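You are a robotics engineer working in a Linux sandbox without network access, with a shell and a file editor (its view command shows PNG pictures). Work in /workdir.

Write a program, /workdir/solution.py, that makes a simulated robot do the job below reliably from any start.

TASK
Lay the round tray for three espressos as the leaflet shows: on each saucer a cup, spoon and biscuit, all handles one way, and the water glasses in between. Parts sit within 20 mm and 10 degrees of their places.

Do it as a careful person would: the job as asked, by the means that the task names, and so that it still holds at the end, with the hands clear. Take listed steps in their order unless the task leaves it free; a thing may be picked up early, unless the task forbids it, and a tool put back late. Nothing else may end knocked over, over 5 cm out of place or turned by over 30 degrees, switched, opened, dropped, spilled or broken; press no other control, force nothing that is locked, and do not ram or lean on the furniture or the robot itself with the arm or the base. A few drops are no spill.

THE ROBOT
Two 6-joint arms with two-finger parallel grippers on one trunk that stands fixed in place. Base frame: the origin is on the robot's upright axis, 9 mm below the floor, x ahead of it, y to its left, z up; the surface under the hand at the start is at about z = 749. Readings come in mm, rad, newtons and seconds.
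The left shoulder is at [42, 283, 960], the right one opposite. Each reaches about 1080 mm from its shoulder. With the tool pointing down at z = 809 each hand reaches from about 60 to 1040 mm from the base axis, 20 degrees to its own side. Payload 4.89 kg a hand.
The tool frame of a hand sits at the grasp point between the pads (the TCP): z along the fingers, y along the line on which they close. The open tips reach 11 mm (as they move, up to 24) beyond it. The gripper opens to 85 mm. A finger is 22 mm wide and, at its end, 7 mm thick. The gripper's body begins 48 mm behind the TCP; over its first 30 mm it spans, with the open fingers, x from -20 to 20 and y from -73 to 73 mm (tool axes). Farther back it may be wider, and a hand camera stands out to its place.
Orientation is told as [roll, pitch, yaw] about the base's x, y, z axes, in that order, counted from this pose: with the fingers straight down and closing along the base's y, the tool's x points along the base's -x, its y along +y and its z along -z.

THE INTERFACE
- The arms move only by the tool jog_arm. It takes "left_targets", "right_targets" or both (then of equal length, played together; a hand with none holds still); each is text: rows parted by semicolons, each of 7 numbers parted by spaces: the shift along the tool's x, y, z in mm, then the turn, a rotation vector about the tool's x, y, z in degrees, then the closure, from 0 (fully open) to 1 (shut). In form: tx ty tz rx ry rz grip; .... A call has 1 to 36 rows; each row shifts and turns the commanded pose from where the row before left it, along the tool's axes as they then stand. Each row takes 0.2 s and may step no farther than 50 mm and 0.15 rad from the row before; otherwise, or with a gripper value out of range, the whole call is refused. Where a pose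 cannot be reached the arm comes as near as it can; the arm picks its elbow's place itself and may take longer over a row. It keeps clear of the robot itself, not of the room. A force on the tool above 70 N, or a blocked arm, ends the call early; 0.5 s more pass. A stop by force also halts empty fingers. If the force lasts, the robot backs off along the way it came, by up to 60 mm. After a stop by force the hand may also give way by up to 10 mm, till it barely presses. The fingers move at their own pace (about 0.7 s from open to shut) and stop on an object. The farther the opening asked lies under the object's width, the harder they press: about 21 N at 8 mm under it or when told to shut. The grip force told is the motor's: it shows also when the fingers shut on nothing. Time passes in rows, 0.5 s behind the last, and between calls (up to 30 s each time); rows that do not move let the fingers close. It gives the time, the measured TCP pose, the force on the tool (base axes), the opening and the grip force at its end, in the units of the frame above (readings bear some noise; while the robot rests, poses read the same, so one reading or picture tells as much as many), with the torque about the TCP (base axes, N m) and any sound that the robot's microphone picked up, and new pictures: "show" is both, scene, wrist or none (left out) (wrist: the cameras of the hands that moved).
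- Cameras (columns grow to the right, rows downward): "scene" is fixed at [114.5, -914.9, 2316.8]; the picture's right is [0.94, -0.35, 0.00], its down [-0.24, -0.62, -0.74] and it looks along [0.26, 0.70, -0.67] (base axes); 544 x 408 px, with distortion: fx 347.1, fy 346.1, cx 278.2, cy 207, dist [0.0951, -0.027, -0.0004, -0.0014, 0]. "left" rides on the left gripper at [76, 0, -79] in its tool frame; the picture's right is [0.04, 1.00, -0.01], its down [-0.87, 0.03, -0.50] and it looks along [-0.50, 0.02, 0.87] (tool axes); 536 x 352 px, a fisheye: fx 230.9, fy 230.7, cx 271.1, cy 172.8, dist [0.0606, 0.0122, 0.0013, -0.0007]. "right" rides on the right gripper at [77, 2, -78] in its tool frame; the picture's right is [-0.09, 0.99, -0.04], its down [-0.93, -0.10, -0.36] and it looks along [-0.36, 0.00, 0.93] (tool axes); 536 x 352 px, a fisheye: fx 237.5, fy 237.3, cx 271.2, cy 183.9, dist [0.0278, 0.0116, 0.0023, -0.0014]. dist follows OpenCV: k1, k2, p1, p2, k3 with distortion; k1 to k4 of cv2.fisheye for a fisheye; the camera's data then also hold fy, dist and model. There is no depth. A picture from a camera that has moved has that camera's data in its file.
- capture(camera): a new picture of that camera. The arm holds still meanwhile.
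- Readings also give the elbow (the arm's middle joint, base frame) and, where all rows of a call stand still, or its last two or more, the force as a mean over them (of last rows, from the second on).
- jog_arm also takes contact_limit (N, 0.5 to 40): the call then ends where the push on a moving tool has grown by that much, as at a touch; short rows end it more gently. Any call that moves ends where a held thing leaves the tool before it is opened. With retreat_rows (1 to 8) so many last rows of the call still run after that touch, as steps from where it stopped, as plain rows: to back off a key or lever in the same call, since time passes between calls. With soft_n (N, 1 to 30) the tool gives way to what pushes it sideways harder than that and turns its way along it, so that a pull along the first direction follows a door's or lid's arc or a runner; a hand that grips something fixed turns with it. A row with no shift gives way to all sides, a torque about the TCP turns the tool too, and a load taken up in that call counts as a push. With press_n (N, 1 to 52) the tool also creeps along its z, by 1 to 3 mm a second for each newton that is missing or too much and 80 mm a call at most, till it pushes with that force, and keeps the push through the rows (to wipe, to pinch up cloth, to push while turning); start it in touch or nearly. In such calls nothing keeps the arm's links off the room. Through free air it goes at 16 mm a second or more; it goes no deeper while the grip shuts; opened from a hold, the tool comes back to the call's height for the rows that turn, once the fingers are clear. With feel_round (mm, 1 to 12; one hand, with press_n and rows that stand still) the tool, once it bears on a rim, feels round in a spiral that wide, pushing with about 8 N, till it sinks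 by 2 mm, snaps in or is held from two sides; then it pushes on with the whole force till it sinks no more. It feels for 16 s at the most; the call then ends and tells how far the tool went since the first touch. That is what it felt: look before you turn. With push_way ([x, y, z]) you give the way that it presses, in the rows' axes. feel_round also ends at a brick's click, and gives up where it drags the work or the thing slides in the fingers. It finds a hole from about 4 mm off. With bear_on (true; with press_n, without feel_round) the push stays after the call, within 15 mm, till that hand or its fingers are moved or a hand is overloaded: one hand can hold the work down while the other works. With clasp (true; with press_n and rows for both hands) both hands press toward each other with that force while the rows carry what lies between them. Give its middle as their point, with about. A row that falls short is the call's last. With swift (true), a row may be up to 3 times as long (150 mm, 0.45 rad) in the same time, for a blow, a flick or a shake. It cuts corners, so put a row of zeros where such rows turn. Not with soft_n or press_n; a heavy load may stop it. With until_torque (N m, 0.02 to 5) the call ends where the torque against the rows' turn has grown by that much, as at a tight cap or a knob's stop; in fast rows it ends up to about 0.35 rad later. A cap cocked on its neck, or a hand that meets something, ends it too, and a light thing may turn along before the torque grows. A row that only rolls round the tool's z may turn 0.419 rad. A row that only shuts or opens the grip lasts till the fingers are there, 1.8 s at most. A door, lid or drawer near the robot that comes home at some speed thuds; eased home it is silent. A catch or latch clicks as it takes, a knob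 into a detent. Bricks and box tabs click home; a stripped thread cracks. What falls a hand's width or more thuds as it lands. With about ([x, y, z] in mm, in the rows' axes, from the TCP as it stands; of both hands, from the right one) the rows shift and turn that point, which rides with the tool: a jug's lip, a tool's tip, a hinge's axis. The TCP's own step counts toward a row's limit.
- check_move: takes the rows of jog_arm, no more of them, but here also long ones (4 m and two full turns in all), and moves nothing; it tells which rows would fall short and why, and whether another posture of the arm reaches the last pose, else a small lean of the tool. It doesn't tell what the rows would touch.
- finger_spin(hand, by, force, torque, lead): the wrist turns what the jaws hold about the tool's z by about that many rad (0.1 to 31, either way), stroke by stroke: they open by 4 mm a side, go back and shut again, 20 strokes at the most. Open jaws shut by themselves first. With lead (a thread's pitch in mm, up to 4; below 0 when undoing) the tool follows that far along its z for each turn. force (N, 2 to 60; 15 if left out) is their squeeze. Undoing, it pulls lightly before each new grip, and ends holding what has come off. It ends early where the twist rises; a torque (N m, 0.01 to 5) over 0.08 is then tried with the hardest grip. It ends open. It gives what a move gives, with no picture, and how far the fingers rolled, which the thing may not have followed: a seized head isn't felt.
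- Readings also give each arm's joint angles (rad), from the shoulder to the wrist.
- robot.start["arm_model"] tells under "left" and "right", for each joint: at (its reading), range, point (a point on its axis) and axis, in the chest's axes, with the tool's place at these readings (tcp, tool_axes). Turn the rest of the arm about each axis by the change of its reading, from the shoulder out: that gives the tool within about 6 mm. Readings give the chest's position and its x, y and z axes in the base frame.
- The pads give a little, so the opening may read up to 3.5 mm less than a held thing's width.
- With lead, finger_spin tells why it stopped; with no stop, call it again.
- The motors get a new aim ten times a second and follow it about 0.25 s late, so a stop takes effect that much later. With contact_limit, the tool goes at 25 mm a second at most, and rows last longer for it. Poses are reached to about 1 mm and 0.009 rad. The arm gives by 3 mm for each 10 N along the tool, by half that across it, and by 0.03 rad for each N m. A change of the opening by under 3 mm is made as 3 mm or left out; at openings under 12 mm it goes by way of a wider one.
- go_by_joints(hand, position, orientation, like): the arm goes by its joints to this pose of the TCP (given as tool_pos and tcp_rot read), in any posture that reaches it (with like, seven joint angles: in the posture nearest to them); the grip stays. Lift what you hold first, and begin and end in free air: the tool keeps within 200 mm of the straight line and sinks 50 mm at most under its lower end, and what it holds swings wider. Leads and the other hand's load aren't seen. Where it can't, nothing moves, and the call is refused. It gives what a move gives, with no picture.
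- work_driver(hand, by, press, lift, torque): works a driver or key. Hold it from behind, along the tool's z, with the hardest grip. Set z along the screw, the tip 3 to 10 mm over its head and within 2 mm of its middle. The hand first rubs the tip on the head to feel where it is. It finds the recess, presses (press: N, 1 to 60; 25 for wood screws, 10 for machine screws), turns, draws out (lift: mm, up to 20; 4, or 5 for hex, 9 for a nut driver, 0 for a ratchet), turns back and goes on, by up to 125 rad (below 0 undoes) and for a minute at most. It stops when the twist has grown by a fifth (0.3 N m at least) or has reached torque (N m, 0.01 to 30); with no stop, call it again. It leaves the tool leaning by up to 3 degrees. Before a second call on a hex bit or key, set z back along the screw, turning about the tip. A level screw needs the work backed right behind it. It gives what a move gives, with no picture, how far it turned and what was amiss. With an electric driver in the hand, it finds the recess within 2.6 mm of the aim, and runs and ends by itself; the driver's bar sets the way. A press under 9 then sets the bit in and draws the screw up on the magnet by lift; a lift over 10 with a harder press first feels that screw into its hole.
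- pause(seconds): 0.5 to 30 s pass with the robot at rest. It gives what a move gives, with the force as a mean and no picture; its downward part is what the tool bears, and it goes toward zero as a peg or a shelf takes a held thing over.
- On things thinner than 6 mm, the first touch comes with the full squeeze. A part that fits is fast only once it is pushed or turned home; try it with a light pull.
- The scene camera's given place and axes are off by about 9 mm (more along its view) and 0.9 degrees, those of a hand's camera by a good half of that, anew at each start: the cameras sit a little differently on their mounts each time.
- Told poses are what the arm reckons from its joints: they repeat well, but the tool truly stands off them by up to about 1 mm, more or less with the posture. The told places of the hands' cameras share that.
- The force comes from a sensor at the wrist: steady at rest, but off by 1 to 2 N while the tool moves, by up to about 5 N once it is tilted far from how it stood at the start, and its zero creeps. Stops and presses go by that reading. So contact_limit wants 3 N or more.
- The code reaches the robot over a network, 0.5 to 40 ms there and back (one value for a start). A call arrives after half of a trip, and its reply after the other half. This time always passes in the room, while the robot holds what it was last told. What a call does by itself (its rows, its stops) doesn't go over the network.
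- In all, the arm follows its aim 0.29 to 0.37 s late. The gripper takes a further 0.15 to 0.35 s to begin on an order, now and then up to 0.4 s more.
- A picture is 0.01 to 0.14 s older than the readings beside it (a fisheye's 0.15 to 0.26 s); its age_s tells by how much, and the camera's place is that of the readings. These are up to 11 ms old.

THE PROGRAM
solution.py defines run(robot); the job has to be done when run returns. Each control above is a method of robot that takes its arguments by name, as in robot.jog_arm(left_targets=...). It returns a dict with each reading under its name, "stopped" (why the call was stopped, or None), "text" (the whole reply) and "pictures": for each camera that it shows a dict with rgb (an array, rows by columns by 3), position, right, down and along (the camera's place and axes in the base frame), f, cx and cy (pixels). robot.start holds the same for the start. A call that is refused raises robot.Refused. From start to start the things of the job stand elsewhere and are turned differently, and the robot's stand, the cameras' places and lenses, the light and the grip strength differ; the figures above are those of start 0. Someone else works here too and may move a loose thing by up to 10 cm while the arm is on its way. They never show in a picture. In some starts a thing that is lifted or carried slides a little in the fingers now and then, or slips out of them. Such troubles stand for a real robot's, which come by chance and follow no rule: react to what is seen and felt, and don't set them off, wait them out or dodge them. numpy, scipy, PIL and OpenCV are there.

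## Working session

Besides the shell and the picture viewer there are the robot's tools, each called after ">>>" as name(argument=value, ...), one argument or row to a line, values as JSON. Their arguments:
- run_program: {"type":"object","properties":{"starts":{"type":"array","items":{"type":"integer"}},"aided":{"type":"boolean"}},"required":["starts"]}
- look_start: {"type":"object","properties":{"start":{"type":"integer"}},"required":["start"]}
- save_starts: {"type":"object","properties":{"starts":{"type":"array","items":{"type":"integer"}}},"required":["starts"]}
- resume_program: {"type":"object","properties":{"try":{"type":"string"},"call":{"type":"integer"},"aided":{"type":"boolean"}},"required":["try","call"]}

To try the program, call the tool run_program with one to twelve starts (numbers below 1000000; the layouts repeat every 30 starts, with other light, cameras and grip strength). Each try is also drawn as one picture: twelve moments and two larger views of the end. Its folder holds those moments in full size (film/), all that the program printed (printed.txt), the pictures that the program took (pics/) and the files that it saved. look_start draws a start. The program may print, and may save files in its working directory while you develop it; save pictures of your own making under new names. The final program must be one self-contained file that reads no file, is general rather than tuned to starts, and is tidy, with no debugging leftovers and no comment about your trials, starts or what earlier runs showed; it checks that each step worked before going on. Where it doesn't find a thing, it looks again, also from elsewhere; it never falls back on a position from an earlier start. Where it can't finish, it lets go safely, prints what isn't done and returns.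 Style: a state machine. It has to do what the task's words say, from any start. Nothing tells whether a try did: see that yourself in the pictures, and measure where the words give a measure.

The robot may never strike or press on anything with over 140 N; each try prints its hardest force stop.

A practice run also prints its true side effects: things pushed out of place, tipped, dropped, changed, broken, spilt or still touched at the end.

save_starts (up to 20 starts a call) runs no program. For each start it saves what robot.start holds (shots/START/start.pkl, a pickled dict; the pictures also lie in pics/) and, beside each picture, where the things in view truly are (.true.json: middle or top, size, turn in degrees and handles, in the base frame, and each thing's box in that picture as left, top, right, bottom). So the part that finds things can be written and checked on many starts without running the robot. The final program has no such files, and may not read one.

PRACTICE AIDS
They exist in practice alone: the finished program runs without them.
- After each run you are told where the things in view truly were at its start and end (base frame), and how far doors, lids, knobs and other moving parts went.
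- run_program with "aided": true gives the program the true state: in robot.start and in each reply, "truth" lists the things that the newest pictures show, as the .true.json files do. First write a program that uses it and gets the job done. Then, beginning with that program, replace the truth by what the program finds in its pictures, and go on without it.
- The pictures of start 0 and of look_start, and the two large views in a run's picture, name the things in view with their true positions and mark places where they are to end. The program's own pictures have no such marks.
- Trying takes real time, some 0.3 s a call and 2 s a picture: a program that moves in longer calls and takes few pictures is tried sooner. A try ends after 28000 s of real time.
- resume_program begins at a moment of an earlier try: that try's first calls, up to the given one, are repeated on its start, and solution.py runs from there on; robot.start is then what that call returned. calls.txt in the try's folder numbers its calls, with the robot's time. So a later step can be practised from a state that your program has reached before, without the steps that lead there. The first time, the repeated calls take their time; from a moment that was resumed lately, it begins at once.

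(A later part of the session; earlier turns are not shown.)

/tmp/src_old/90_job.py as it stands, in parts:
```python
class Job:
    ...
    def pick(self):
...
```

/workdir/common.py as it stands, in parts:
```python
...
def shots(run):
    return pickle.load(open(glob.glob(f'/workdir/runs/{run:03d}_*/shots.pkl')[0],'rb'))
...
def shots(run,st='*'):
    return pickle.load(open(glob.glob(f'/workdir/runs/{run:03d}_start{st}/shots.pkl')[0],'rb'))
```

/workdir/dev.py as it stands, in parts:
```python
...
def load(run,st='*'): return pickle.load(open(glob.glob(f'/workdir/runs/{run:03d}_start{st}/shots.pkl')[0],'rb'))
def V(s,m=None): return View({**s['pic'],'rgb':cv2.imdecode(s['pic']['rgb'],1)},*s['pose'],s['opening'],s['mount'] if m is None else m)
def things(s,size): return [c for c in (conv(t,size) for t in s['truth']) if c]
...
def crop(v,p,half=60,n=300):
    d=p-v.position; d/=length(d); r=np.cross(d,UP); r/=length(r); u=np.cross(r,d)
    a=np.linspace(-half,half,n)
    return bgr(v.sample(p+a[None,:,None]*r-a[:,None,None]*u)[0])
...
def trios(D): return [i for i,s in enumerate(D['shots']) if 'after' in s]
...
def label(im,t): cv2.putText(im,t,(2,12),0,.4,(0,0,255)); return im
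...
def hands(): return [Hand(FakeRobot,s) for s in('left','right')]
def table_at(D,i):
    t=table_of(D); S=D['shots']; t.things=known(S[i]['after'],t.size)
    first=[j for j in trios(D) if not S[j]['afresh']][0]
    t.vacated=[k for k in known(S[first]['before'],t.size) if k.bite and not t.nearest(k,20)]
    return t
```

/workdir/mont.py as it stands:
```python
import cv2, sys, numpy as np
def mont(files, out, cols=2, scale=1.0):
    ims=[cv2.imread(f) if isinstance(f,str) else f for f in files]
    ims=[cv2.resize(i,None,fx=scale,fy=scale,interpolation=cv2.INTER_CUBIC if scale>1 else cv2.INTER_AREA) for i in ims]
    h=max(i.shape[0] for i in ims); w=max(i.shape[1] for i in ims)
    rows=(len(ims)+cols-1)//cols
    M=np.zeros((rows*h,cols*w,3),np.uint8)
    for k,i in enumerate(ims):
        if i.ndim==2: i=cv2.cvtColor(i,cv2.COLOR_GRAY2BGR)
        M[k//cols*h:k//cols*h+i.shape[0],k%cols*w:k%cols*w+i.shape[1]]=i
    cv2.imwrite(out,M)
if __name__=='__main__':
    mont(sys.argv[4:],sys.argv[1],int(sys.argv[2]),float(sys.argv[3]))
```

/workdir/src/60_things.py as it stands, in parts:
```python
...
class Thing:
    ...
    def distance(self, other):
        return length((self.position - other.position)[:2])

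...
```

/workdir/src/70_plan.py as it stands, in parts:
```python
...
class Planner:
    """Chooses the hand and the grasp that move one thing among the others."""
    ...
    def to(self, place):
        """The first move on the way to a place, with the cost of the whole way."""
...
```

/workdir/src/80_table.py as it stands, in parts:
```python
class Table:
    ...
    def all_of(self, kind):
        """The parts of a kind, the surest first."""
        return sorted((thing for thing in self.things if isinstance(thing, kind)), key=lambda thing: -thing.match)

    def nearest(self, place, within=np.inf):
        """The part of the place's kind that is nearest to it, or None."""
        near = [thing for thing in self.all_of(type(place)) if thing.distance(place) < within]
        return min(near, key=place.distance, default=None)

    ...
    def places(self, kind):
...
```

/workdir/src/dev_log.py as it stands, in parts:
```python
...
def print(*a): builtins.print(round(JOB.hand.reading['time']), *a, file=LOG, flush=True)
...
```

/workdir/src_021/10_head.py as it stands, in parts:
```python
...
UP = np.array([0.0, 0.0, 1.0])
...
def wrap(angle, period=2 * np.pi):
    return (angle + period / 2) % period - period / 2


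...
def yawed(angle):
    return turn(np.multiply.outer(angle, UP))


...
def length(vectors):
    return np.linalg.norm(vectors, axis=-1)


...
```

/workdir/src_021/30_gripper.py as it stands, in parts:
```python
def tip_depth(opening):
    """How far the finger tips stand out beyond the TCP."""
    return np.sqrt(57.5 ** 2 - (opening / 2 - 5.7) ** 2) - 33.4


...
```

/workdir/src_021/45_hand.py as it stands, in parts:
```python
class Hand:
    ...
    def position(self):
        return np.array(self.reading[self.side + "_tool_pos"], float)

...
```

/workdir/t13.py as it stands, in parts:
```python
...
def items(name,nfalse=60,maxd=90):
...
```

>>> run_program(
  starts=[216,208,203],
  aided=true,
)

```text
start 216: the program ran to its end; ended at 3662 s after 1700 calls; force stops 0; side effects: none; picture: runs/024_start216/film.png
truly, at the start (base frame, mm): round bar tray middle [791.0, -171.0, 762.0], turned -88.0 degrees; small saucer middle [763.0, 229.0, 767.0], turned -41.0 degrees; demitasse cup middle [914.0, -408.0, 786.0], turned -2.0 degrees; demitasse spoon middle [684.0, -463.0, 770.0], turned 77.0 degrees; wrapped ginger biscuit middle [688.0, -575.0, 773.0], turned 90.0 degrees; small water glass middle [830.0, -430.0, 797.0], turned 19.0 degrees; small saucer middle [844.0, 85.0, 767.0], turned -67.0 degrees; demitasse cup middle [915.0, -487.0, 786.0], turned -160.0 degrees; demitasse spoon middle [728.0, -448.0, 772.0], turned 90.0 degrees; wrapped ginger biscuit middle [742.0, -575.0, 773.0], turned 90.0 degrees; small water glass middle [815.0, -506.0, 797.0], turned -79.0 degrees; small saucer middle [955.0, 198.0, 767.0], turned 45.0 degrees; demitasse cup middle [935.0, -571.0, 786.0], turned 137.0 degrees; demitasse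 spoon middle [761.0, -451.0, 772.0], turned 84.0 degrees; wrapped ginger biscuit middle [796.0, -575.0, 773.0], turned 90.0 degrees; small water glass middle [952.0, 89.0, 796.0], turned 131.0 degrees
truly, at the end (base frame, mm): round bar tray middle [791.0, -171.0, 762.0], turned -88.0 degrees; small saucer middle [887.0, -184.0, 763.0], turned -81.0 degrees; demitasse cup middle [763.0, -93.0, 792.0], turned -104.0 degrees; demitasse spoon middle [800.0, -96.0, 775.0], turned 78.0 degrees; wrapped ginger biscuit middle [850.0, -175.0, 772.0], turned 79.0 degrees; small water glass middle [876.0, -83.0, 791.0], turned -131.0 degrees; small saucer middle [765.0, -82.0, 763.0], turned -45.0 degrees; demitasse cup middle [723.0, -248.0, 792.0], turned -106.0 degrees; demitasse spoon middle [924.0, -196.0, 776.0], turned 76.0 degrees; wrapped ginger biscuit middle [811.0, -245.0, 758.0], turned 67.0 degrees; small water glass middle [1054.0, -251.0, 774.0], turned -152.0 degrees; small saucer middle [726.0, -237.0, 763.0], turned 53.0 degrees; demitasse cup middle [883.0, -194.0, 792.0], turned -105.0 degrees; demitasse spoon middle [761.0, -251.0, 775.0], turned 78.0 degrees; wrapped ginger biscuit middle [721.0, -71.0, 773.0], turned 76.0 degrees; small water glass middle [1224.0, 72.0, 774.0], turned 23.0 degrees

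start 208: the program ran to its end; ended at 1299 s after 640 calls; force stops 0; side effects: none; picture: runs/024_start208/film.png
truly, at the start (base frame, mm): round bar tray middle [780.0, 16.0, 749.0], turned -112.0 degrees; small saucer middle [744.0, 435.0, 756.0], turned 116.0 degrees; demitasse cup middle [995.0, -233.0, 773.0], turned 26.0 degrees; demitasse spoon middle [722.0, -260.0, 757.0], turned 89.0 degrees; wrapped ginger biscuit middle [719.0, -385.0, 758.0], turned 89.0 degrees; small water glass middle [881.0, -217.0, 783.0], turned 67.0 degrees; small saucer middle [831.0, 288.0, 756.0], turned -54.0 degrees; demitasse cup middle [971.0, -317.0, 773.0], turned 42.0 degrees; demitasse spoon middle [754.0, -259.0, 757.0], turned 88.0 degrees; wrapped ginger biscuit middle [779.0, -386.0, 758.0], turned 178.0 degrees; small water glass middle [874.0, -306.0, 783.0], turned -141.0 degrees; small saucer middle [944.0, 390.0, 756.0], turned -115.0 degrees; demitasse cup middle [965.0, -393.0, 773.0], turned 155.0 degrees; demitasse spoon middle [810.0, -262.0, 757.0], turned 66.0 degrees; wrapped ginger biscuit middle [838.0, -388.0, 758.0], turned 89.0 degrees; small water glass middle [937.0, 279.0, 784.0], turned 173.0 degrees
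truly, at the end (base frame, mm): round bar tray middle [780.0, 16.0, 749.0], turned -112.0 degrees; small saucer middle [873.0, 8.0, 750.0], turned 87.0 degrees; demitasse cup middle [726.0, -75.0, 780.0], turned -95.0 degrees; demitasse spoon middle [780.0, 98.0, 763.0], turned 85.0 degrees; wrapped ginger biscuit middle [829.0, 13.0, 760.0], turned 85.0 degrees; small water glass middle [655.0, 28.0, 779.0], turned -24.0 degrees; small saucer middle [740.0, 103.0, 750.0], turned -31.0 degrees; demitasse cup middle [738.0, 91.0, 780.0], turned -95.0 degrees; demitasse spoon middle [913.0, 0.0, 763.0], turned 85.0 degrees; small water glass middle [832.0, -97.0, 779.0], turned -48.0 degrees; small saucer middle [727.0, -63.0, 750.0], turned -114.0 degrees; demitasse cup middle [872.0, -3.0, 780.0], turned -92.0 degrees; demitasse spoon middle [766.0, -70.0, 762.0], turned 87.0 degrees; wrapped ginger biscuit middle [682.0, -59.0, 760.0], turned 85.0 degrees; small water glass middle [851.0, 119.0, 779.0], turned 118.0 degrees

start 203: the program ran to its end; ended at 2172 s after 961 calls; force stops 0; side effects: none; picture: runs/024_start203/film.png
truly, at the start (base frame, mm): round bar tray middle [786.0, 97.0, 761.0], turned -60.0 degrees; small saucer middle [603.0, 449.0, 766.0], turned 12.0 degrees; demitasse cup middle [1042.0, -114.0, 785.0], turned -33.0 degrees; demitasse spoon middle [778.0, -199.0, 769.0], turned 97.0 degrees; wrapped ginger biscuit middle [802.0, -321.0, 770.0], turned -82.0 degrees; small water glass middle [921.0, -133.0, 795.0], turned -23.0 degrees; small saucer middle [714.0, 358.0, 766.0], turned -21.0 degrees; demitasse cup middle [1054.0, -213.0, 785.0], turned -47.0 degrees; demitasse spoon middle [823.0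, -219.0, 766.0], turned 88.0 degrees; wrapped ginger biscuit middle [860.0, -312.0, 770.0], turned 122.0 degrees; small water glass middle [939.0, -236.0, 795.0], turned 75.0 degrees; small saucer middle [796.0, 483.0, 766.0], turned 12.0 degrees; demitasse cup middle [1038.0, -281.0, 785.0], turned 117.0 degrees; demitasse spoon middle [864.0, -213.0, 766.0], turned 94.0 degrees; wrapped ginger biscuit middle [929.0, -310.0, 770.0], turned 128.0 degrees; small water glass middle [844.0, 389.0, 796.0], turned -174.0 degrees
truly, at the end (base frame, mm): round bar tray middle [786.0, 97.0, 761.0], turned -60.0 degrees; small saucer middle [880.0, 116.0, 762.0], turned -4.0 degrees; demitasse cup middle [758.0, -6.0, 792.0], turned -79.0 degrees; demitasse spoon middle [920.0, 121.0, 775.0], turned 101.0 degrees; wrapped ginger biscuit middle [836.0, 107.0, 772.0], turned -79.0 degrees; small water glass middle [603.0, 443.0, 796.0], turned -64.0 degrees; small saucer middle [724.0, 171.0, 762.0], turned -14.0 degrees; demitasse cup middle [727.0, 159.0, 792.0], turned -78.0 degrees; demitasse spoon middle [764.0, 172.0, 774.0], turned 104.0 degrees; wrapped ginger biscuit middle [682.0, 164.0, 772.0], turned 102.0 degrees; small water glass middle [825.0, 216.0, 791.0], turned 37.0 degrees; small saucer middle [756.0, 5.0, 762.0], turned 21.0 degrees; demitasse cup middle [882.0, 105.0, 792.0], turned -79.0 degrees; demitasse spoon middle [797.0, 9.0, 775.0], turned 99.0 degrees; wrapped ginger biscuit middle [712.0, -3.0, 772.0], turned 100.0 degrees; small water glass middle [866.0, 3.0, 791.0], turned 124.0 degrees
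```

```bash
cd /workdir && for s in 216 208 203; do echo == $s; sed -n '/LET FALL/,$p' runs/024_start$s/log.txt | grep -v " have \|SOUND\|slipped out\|STOP " | sed -E 's/ERR.*true//; s/ +/ /g; s/\[ /[/g; s/([0-9]{2})\.[0-9]*/\1/g' | tr '\n' ';' | cut -c1-2200; echo; done
```

```text
== 216
1766 LET FALL glass 64;1803 LET FALL glass 64;1851 LET FALL glass 52;2083 SEEN WRONG 394 biscuit 0.21 [-1.4 -1.5 5.8] 1.6;2135 carry: the right hand did not arrive: stopped in row 7 (right hand): the held thing left the tool; the commanded pose is now the measured one;2224 gone 417 glass [901 -407 758];2224 new 417 glass [904 -406 758] 0.44;2224 glass STOPOVER right cost 0.3 w 0.3 ERR None None;2268 glass 0 right cost 0.0 w 0.4 [-0.5 -0.2 0.1] -0.0;2279 SEEN WRONG 427 cup 0.24 [-0.4 -0.9 0.2] -7.0;2378 SEEN WRONG 445 biscuit 0.19 [-1.3 -1.8 6.1] 1.5;2690 SEEN WRONG 505 biscuit 0.2 [-1.4 -1.8 6.2] 1.5;3090 SEEN WRONG 583 biscuit 0.28 [-0.8 0.4 5.1] 1.2;3136 SEEN WRONG 592 biscuit 0.21 [-1.4 -1.1 6.6] 1.5;3283 gone 625 fallen glass [707 -612 744];3334 SEEN WRONG 637 biscuit 0.19 [-1.2 -0.8 5.3] 1.2;3425 stand_up: no grasp stands the fallen glass up;3446 stand_up: no grasp stands the fallen glass up;3457 gone 664 fallen glass [1052 -251 748 ];3622 SEEN WRONG 697 biscuit 0.29 [0.4 -0.9 5.5] 0.2;3662 Not done: the biscuit is missing or out of place at 1 of its 3 places.;3662 Not done: the glass is missing or out of place at 2 of its 3 places.;3662 END cpu 1436 heading -14;

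== 208
532 LET FALL glass 63;544 new 88 glass [827 -319 742] 0.45;565 LET FALL glass 60;618 biscuit 2 right cost 1.4 w -0.4 [2.5 0. -1.9] -0.0;658 touch put 0.9;670 cup 0 right cost 0.1 w -0.4 [-0.5 -0.2 0.1] 3.0;682 new 112 fallen glass [893 -286 747] 0.07;720 cup 1 right cost 1.0 w 0.5 [0. -0.7 0.1] -0.0;772 cup 2 right cost 0.1 w -1.3 [0.2 -0.5 0.1] -0.0;811 LET FALL glass 68;822 new 130 fallen glass [1076 264 740] 0.09;858 LET FALL glass 61;869 new 137 fallen glass [993 -148 745] 0.01;924 fallen glass STOPOVER left cost 2.4 w -1.1 ERR [-1.3 -3.2 2. ] -1.4 0.21;975 gone 151 glass [743 434 746];975 new 151 glass [746 431 745] 0.45;975 glass STOPOVER left cost 0.3 w 0.0 ERR None None;1019 glass 0 left cost 0.0 w -0.0 [0. 0.4 0.2] -0.0;1082 gone 165 glass [830 -328 744];1082 new 165 glass [828 -324 743 ] 0.45;1082 glass STOPOVER right cost 0.6 w 0.0 ERR None None;1123 glass 1 right cost 0.0 w 0.4 [-0.1 0.3 0.2] -0.0;1164 touch put 8.2;1173 fallen glass STOPOVER right cost 2.3 w -0.9 ERR [-1.1 -1.8 4.6] -0.4 0.16;1224 gone 186 glass [962 -324 745];1224 new 186 glass [964 -319 743 ] 0.45;1224 glass STOPOVER right cost 0.3 w -0.4 ERR None None;1265 glass 2 right cost 0.0 w -0.5 [0.5 1. 0.2] -0.0;1299 END cpu 224 heading -5.0;

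== 203
872 LET FALL glass 69;883 new 144 fallen glass [989 387 748] 0.01;919 LET FALL glass 63;931 new 151 fallen glass [1035 -137 760] 0.01;960 LET FALL glass 58;972 new 158 fallen glass [1051 -268 764] 0.02;1031 fallen glass STOPOVER right cost 2.4 w -0.6 ERR [0.7 1.2 4.2] -0.4 0.13;1049 changed 171 fallen glass;1108 gone 179 glass [843 389 755];1108 new 179 glass [846 385 755] 0.45;1108 glass STOPOVER left cost 0.4 w -0.3 ERR None None;1150 glass 0 left cost 0.0 w 0.3 [-0.5 0.4 0.7] -0.0;1163 gone 189 fallen glass [1035 -137 760];1213 fallen glass STOPOVER left cost 1.8 w 0.3 ERR [3.7 1.1 0.8] 1.1 0.23;1266 gone 203 glass [843 389 755];1266 new 203 glass [844 388 756] 0.42;1266 glass STOPOVER left cost 0.3 w 0.3 ERR None None;1313 glass 1 left cost 0.0 w 0.3 [-0.9 1.1 0.7] -0.0;1391 SEEN WRONG 225 biscuit 0.25 [0.7 1. -5.4] -2.4;1929 SEEN WRONG 312 biscuit 0.23 [-0.6 -0.2 -0.8] -3.5;2083 gone 334 fallen glass [714 357 757];2083 new 334 fallen glass [725 352 759] 0.1;2083 fallen glass STOPOVER right cost 2.5 w -0.6 ERR [10 -7.1 2.8] -1.4 0.1;2139 gone 341 glass [602 449 757];2139 new 341 glass [602 443 756 ] 0.43;2139 glass STOPOVER left cost 0.4 w 0.3 ERR None None;2172 Not done: the glass is missing or out of place at 1 of its 3 places.;2172 END cpu 647 heading 11;
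```

```bash
cd /workdir && for s in 216 208; do sed '/LET FALL/,$d' runs/024_start$s/log.txt | grep -v " have \|slipped out\|STOP " | sed -E 's/ +/ /g; s/\[ /[/g; s/([0-9]{2})\.[0-9]*/\1/g' | awk '$1>330'| tr '\n' ';' | cut -c1-3000; echo; echo; done
```

```text
368 spoon 0 right cost 1.0 w -0.3 ERR [-3.2 -0.3 -1.5] 3.0 0.31 true [-3. 0.5 -0.2] 1.7;387 touch pick 3.9;424 spoon 1 right cost 1.6 w 1.2 ERR [-1.4 -0.1 -1.1] 1.6 0.33 true [-1.2 0.3 -0.2] 0.7;466 spoon 2 right cost 2.4 w 0.1 ERR [-3.6 -2.8 -2.5] 13 0.36 true [-4.5 -2.1 -2.2] 12;503 spoon 2 right cost 1.6 w -0.3 ERR [-3.5 -1.4 -1.1] 3.6 0.34 true [-3.6 -1.1 -1.2] 2.7;530 carry: the right hand did not arrive: stopped in row 5 (right hand): the held thing left the tool; the commanded pose is now the measured one;540 new 89 biscuit [808 -249 757] 0.27;561 grasp: the fingers did not get the biscuit;591 grasp: the fingers did not get the biscuit;620 grasp: the fingers did not get the biscuit;669 gone 117 spoon [918 -207 768];669 new 117 spoon [905 -201 767] 0.22;669 SEEN WRONG 117 biscuit 0.29 [1.6 0.8 5.2] -0.5;669 biscuit 0 right cost 1.3 w -0.0 ERR [3.3 0.6 -3.4] 0.4 0.34 true [3.4 1.3 -2.7] 0.2;694 touch pick 1.5;715 spoon 0 right cost 2.1 w -0.3 ERR [-3.2 -0.3 -1.5] 6.8 0.3 true [-3. 1.4 -1.2] 5.7;757 biscuit 1 right cost 2.8 w -0.0 ERR [1.8 -0.2 -4.4] 0.3 0.34 true [1.5 -0.5 -1.7] 0.2;818 SEEN WRONG 146 biscuit 0.21 [0.5 -1.2 5.3] 0.9;1013 SEEN WRONG 191 biscuit 0.04 [-129 -360 -2.2] 22;1024 gone 194 biscuit [680 -606 751];1098 SEEN WRONG 215 biscuit 0.23 [-0.4 -0.7 6.1] 1.6;1136 SEEN WRONG 224 biscuit 0.29 [0.4 0.9 5.8] 1.2;1306 SEEN WRONG 260 biscuit 0.34 [0.3 0.9 5.4] 0.8;1321 grasp: the fingers did not get the biscuit;1355 carry: the right hand did not arrive: stopped in row 8 (right hand): the held thing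 left the tool; the commanded pose is now the measured one;1364 new 271 cup [950 -586 758] 0.26;1403 SEEN WRONG 278 biscuit 0.25 [0.5 1.4 6.6] -1.3;1403 cup 0 right cost 0.0 w -0.3 ERR [-1.3 0.9 0. ] 1.2 0.23 true [-0.8 0.6 0.2] 2.2;1450 cup STOPOVER right cost 0.0 w -0.3 ERR [-0.6 1.5 0. ] 1.0 0.33 true [-0.1 1.6 0.1] -1.0;1487 spoon 0 right cost 1.6 w -0.3 ERR [-4.8 -3.5 -1.5] 4.4 0.35 true [-5.1 -2.3 -1.2] 2.7;1528 SEEN WRONG 299 biscuit 0.25 [0.5 1.1 7. ] -1.3;1528 cup 0 right cost 0.0 w -0.3 ERR [-0.1 -0.4 -0.8] 1.2 0.24 true [0.7 -0.3 0.2] 0.2;1576 cup STOPOVER right cost 0.0 w -0.3 ERR [-0.2 1.3 0. ] -1.0 0.34 true [-0.1 1.6 0.1] -1.0;1616 spoon 0 right cost 1.8 w -0.3 ERR [-2. -1.5 -1.5] 2.0 0.3 true [-1.6 0.4 -0.2] 0.7;1657 SEEN WRONG 320 biscuit 0.25 [0.6 0.9 5.8] -0.9;1657 cup 0 right cost 0.0 w -0.3 ERR [-1. 0.5 -0.8] -0.8 0.22 true [-0.3 0.4 0.2] -0.8;1700 cup 1 right cost 0.1 w 0.1 ERR [-0.4 -1.5 -0.8] 1.2 0.22 true [-0.9 -0.6 0.2] 0.2;1742 SEEN WRONG 334 biscuit 0.26 [-0.8 0.3 4.1] 3.8;1742 cup 2 right cost 0.0 w -0.6 ERR [0.1 1.6 0.8] -3.8 0.12 true [0.2 0.4 0.2] -1.8;


339 spoon 0 right cost 1.1 w -0.3 ERR [-1.3 -1.4 -1.9] 1.4 0.35 true [-0.9 -0.9 -0.4] 0.5;381 spoon 1 right cost 1.0 w -0.3 ERR [-1.9 0.8 -0.4] 1.9 0.34 true [-1.3 1.3 -0.4] 0.5;420 spoon 2 right cost 1.5 w -0.3 ERR [-2.8 -1. -0.7] 3.5 0.31 true [-2.4 -0.6 -0.4] 2.5;429 new 70 glass [831 -327 745] 0.39;460 biscuit 0 right cost 1.4 w -0.4 ERR [1.3 0.2 -3.2] -0.1 0.35 true [3.2 0.5 -1.9] -0.0;506 biscuit 1 right cost 3.1 w -0.4 ERR [1.9 0. -3.4] -0.4 0.35 true [3.9 0.7 -1.9] -1.0;517 gone 84 glass [874 -305 743];
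```

```bash
cd /workdir && cat > t34.py <<'E'
from dev import *
D=load(24,216); S=D['shots']; ims=[]; H=hands(); fail=[]
for i in [i for i in trios(D) if 89<=i<=113]:
    T=things(S[i],D['tray'][2]); b=min([t for t in T if type(t) is Biscuit],key=lambda t:length(t.position[:2]-[808,-249]))
    print(i,round(S[i]['time']),b.position,b.t['yaw'],b.t['tilt'],[(t.position[:2],t.t['tilt']) for t in T if type(t) is Saucer])
    if i in(89,113,110): ims+= [label(crop(V(s),b.position+5*UP,70,300),str(i)) for s in S[i:i+2]]
    if S[i+3]['tag']=='hover':
        t=table_at(D,i); k=t.nearest(b); p=Planner(H,t,k,fail).to(t.places(Biscuit)[0]); fail.append(p.pick); print('   seen',k.position,np.degrees(k.yaw),'cost',p.cost,(p.pick[0]+tip_depth(44)*p.pick[1][:,2]-b.position)@yawed(b.yaw),57*p.pick[1][:,2]@yawed(b.yaw))
print(D['tray']); mont(ims,'v/a.png',4)
E
python t34.py
```

```text
89 536 [ 807.  -249.   753.5] 68.0 0 [(array([ 883., -194.]), 0), (array([765., -82.]), 0), (array([ 726., -237.]), 0)]
92 547 [ 807.  -249.   753.5] 68.0 0 [(array([ 883., -194.]), 0), (array([765., -82.]), 0), (array([ 726., -237.]), 0)]
   seen [ 807.6 -250.5  756.7] 69.25 cost 3.1319551193449744 [-1.  -6.6 11.7] [  0.4 -19.5 -53.6]
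96 567 [ 807.  -250.   753.5] 68.0 0 [(array([ 884., -187.]), 0), (array([765., -82.]), 0), (array([ 726., -237.]), 0)]
99 575 [ 807.  -250.   753.5] 68.0 0 [(array([ 884., -187.]), 0), (array([765., -82.]), 0), (array([ 726., -237.]), 0)]
   seen [ 807.8 -250.2  756.2] 68.55555555555556 cost 3.6153922166810726 [ 0.1 -6.4  8.6] [  0.2 -19.5 -53.6]
103 597 [ 810.  -246.   753.5] 67.0 0 [(array([ 885., -185.]), 0), (array([765., -82.]), 0), (array([ 726., -237.]), 0)]
106 606 [ 810.  -246.   753.5] 67.0 0 [(array([ 885., -185.]), 0), (array([765., -82.]), 0), (array([ 726., -237.]), 0)]
   seen [ 810.6 -246.2  755.9] 67.86111111111111 cost 3.345795011935533 [ 0.   4.9 10. ] [ -0.3  19.5 -53.6]
110 626 [ 810.  -246.   753.5] 67.0 0 [(array([ 887., -184.]), 0), (array([765., -82.]), 0), (array([ 726., -237.]), 0)]
113 636 [ 810.  -246.   753.5] 67.0 0 [(array([ 887., -184.]), 0), (array([765., -82.]), 0), (array([ 726., -237.]), 0)]
   seen [ 810.7 -246.4  757.4] 67.5 cost 3.8711946222088844 [-0.1  4.7  9.8] [ -0.2  19.5 -53.6]
(array([ 790.6, -171.3,  748.8]), np.float64(-0.2478367537831884), np.float64(1.0185336689115911))
```

View /workdir/v/a.png

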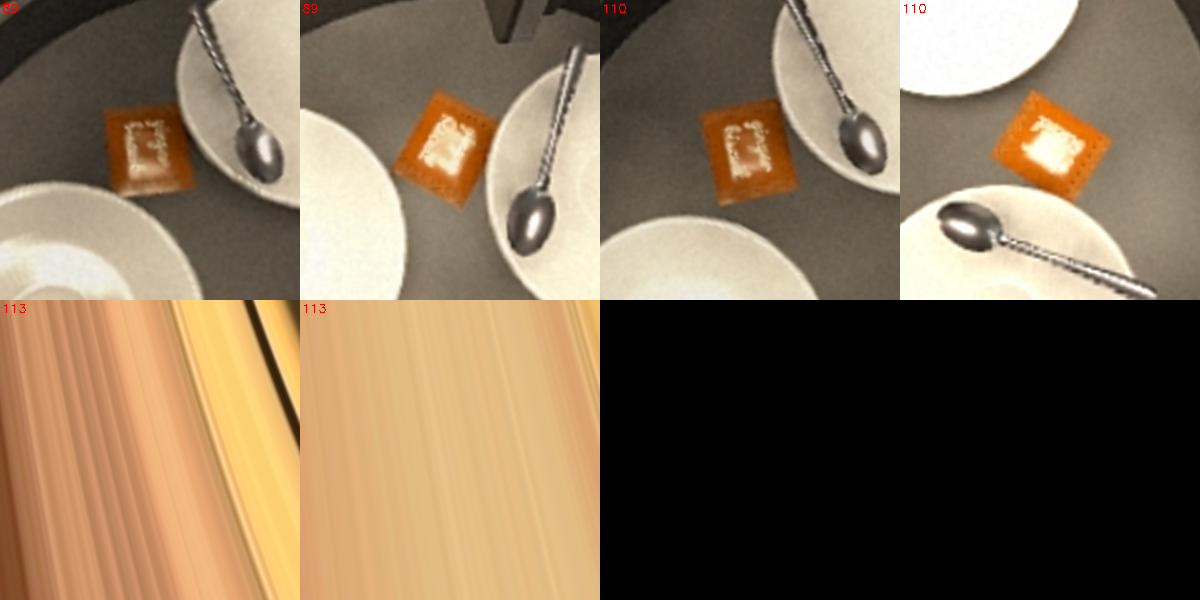

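```bash
cd /workdir; cat > t35.py <<'E'
from dev import *
E={}
for f in sorted(glob.glob('runs/02[34]_*/shots.pkl')):
    D=pickle.load(open(f,'rb')); S=D['shots']; size=D['tray'][2]; last={}
    for i in trios(D):
        t=table_at(D,i); T=[x for s in S[i:i+3] for x in things(s,size)]
        for K in (Spoon,Biscuit,Cup):
            for n,p in enumerate(t.places(K)):
                k=t.nearest(p,20); c=min([x for x in T if type(x) is K],key=p.distance,default=None)
                if k and c and c.distance(p)<20 and length((k.position-S[i]['target'])[:2])<100:
                    per=2*np.pi/K.symmetry; e=np.degrees(wrap(k.yaw-c.yaw,per)); tr=np.degrees(wrap(c.yaw-p.yaw,per)); cup=any(x.distance(p)<60 for x in t.all_of(Cup))
                    E.setdefault((K.name,cup),[]).append((e,k.distance(c)))
                    if (K,n) in last and abs(last[K,n]-tr)>2.5: print(f[5:17],i,K.name,n,'cup',cup,'true',round(last[K,n]),'->',round(tr),'est err',round(e,1),(c.position-p.position)@yawed(t.tray.yaw))
                    last[K,n]=tr
for k,v in E.items(): v=np.array(v); print(k,len(v),np.percentile(v[:,0],[0,5,50,95,100]),np.percentile(v[:,1],[50,95,100]))
E
python t35.py
```

```text
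023_start216 78 spoon 0 cup False true 8 -> 2 est err 1.3 [-3.4 -0.4 -1. ]
024_start216 82 spoon 2 cup False true 13 -> 3 est err 0.9 [-2.9 -1.8 -1.2]
024_start216 124 biscuit 0 cup False true 0 -> 3 est err 0.4 [ 9.1 -0.2 -2.7]
024_start216 292 spoon 0 cup False true 8 -> 3 est err 1.7 [-4.9 -2.5 -1.2]
024_start216 299 spoon 0 cup True true 3 -> 10 est err 0.5 [-9.7 -4.8 -2.2]
024_start216 313 spoon 0 cup False true 10 -> 1 est err 1.3 [-1.5  0.4 -0.2]
('spoon', False) 92 [0.6 0.8 1.3 2.2 3.1] [1.1 2.2 2.5]
('biscuit', False) 55 [-2.5 -1.8  0.3  3.   3.4] [1.2 2.  2.4]
('spoon', True) 155 [0.5 0.8 1.6 2.2 3.2] [1.  2.2 2.6]
('biscuit', True) 134 [-3.5 -2.8 -0.1  2.9  3.7] [0.9 2.2 2.5]
('cup', True) 86 [-7. -2.  0.  1.  2.] [0.8 1.7 2.6]
```

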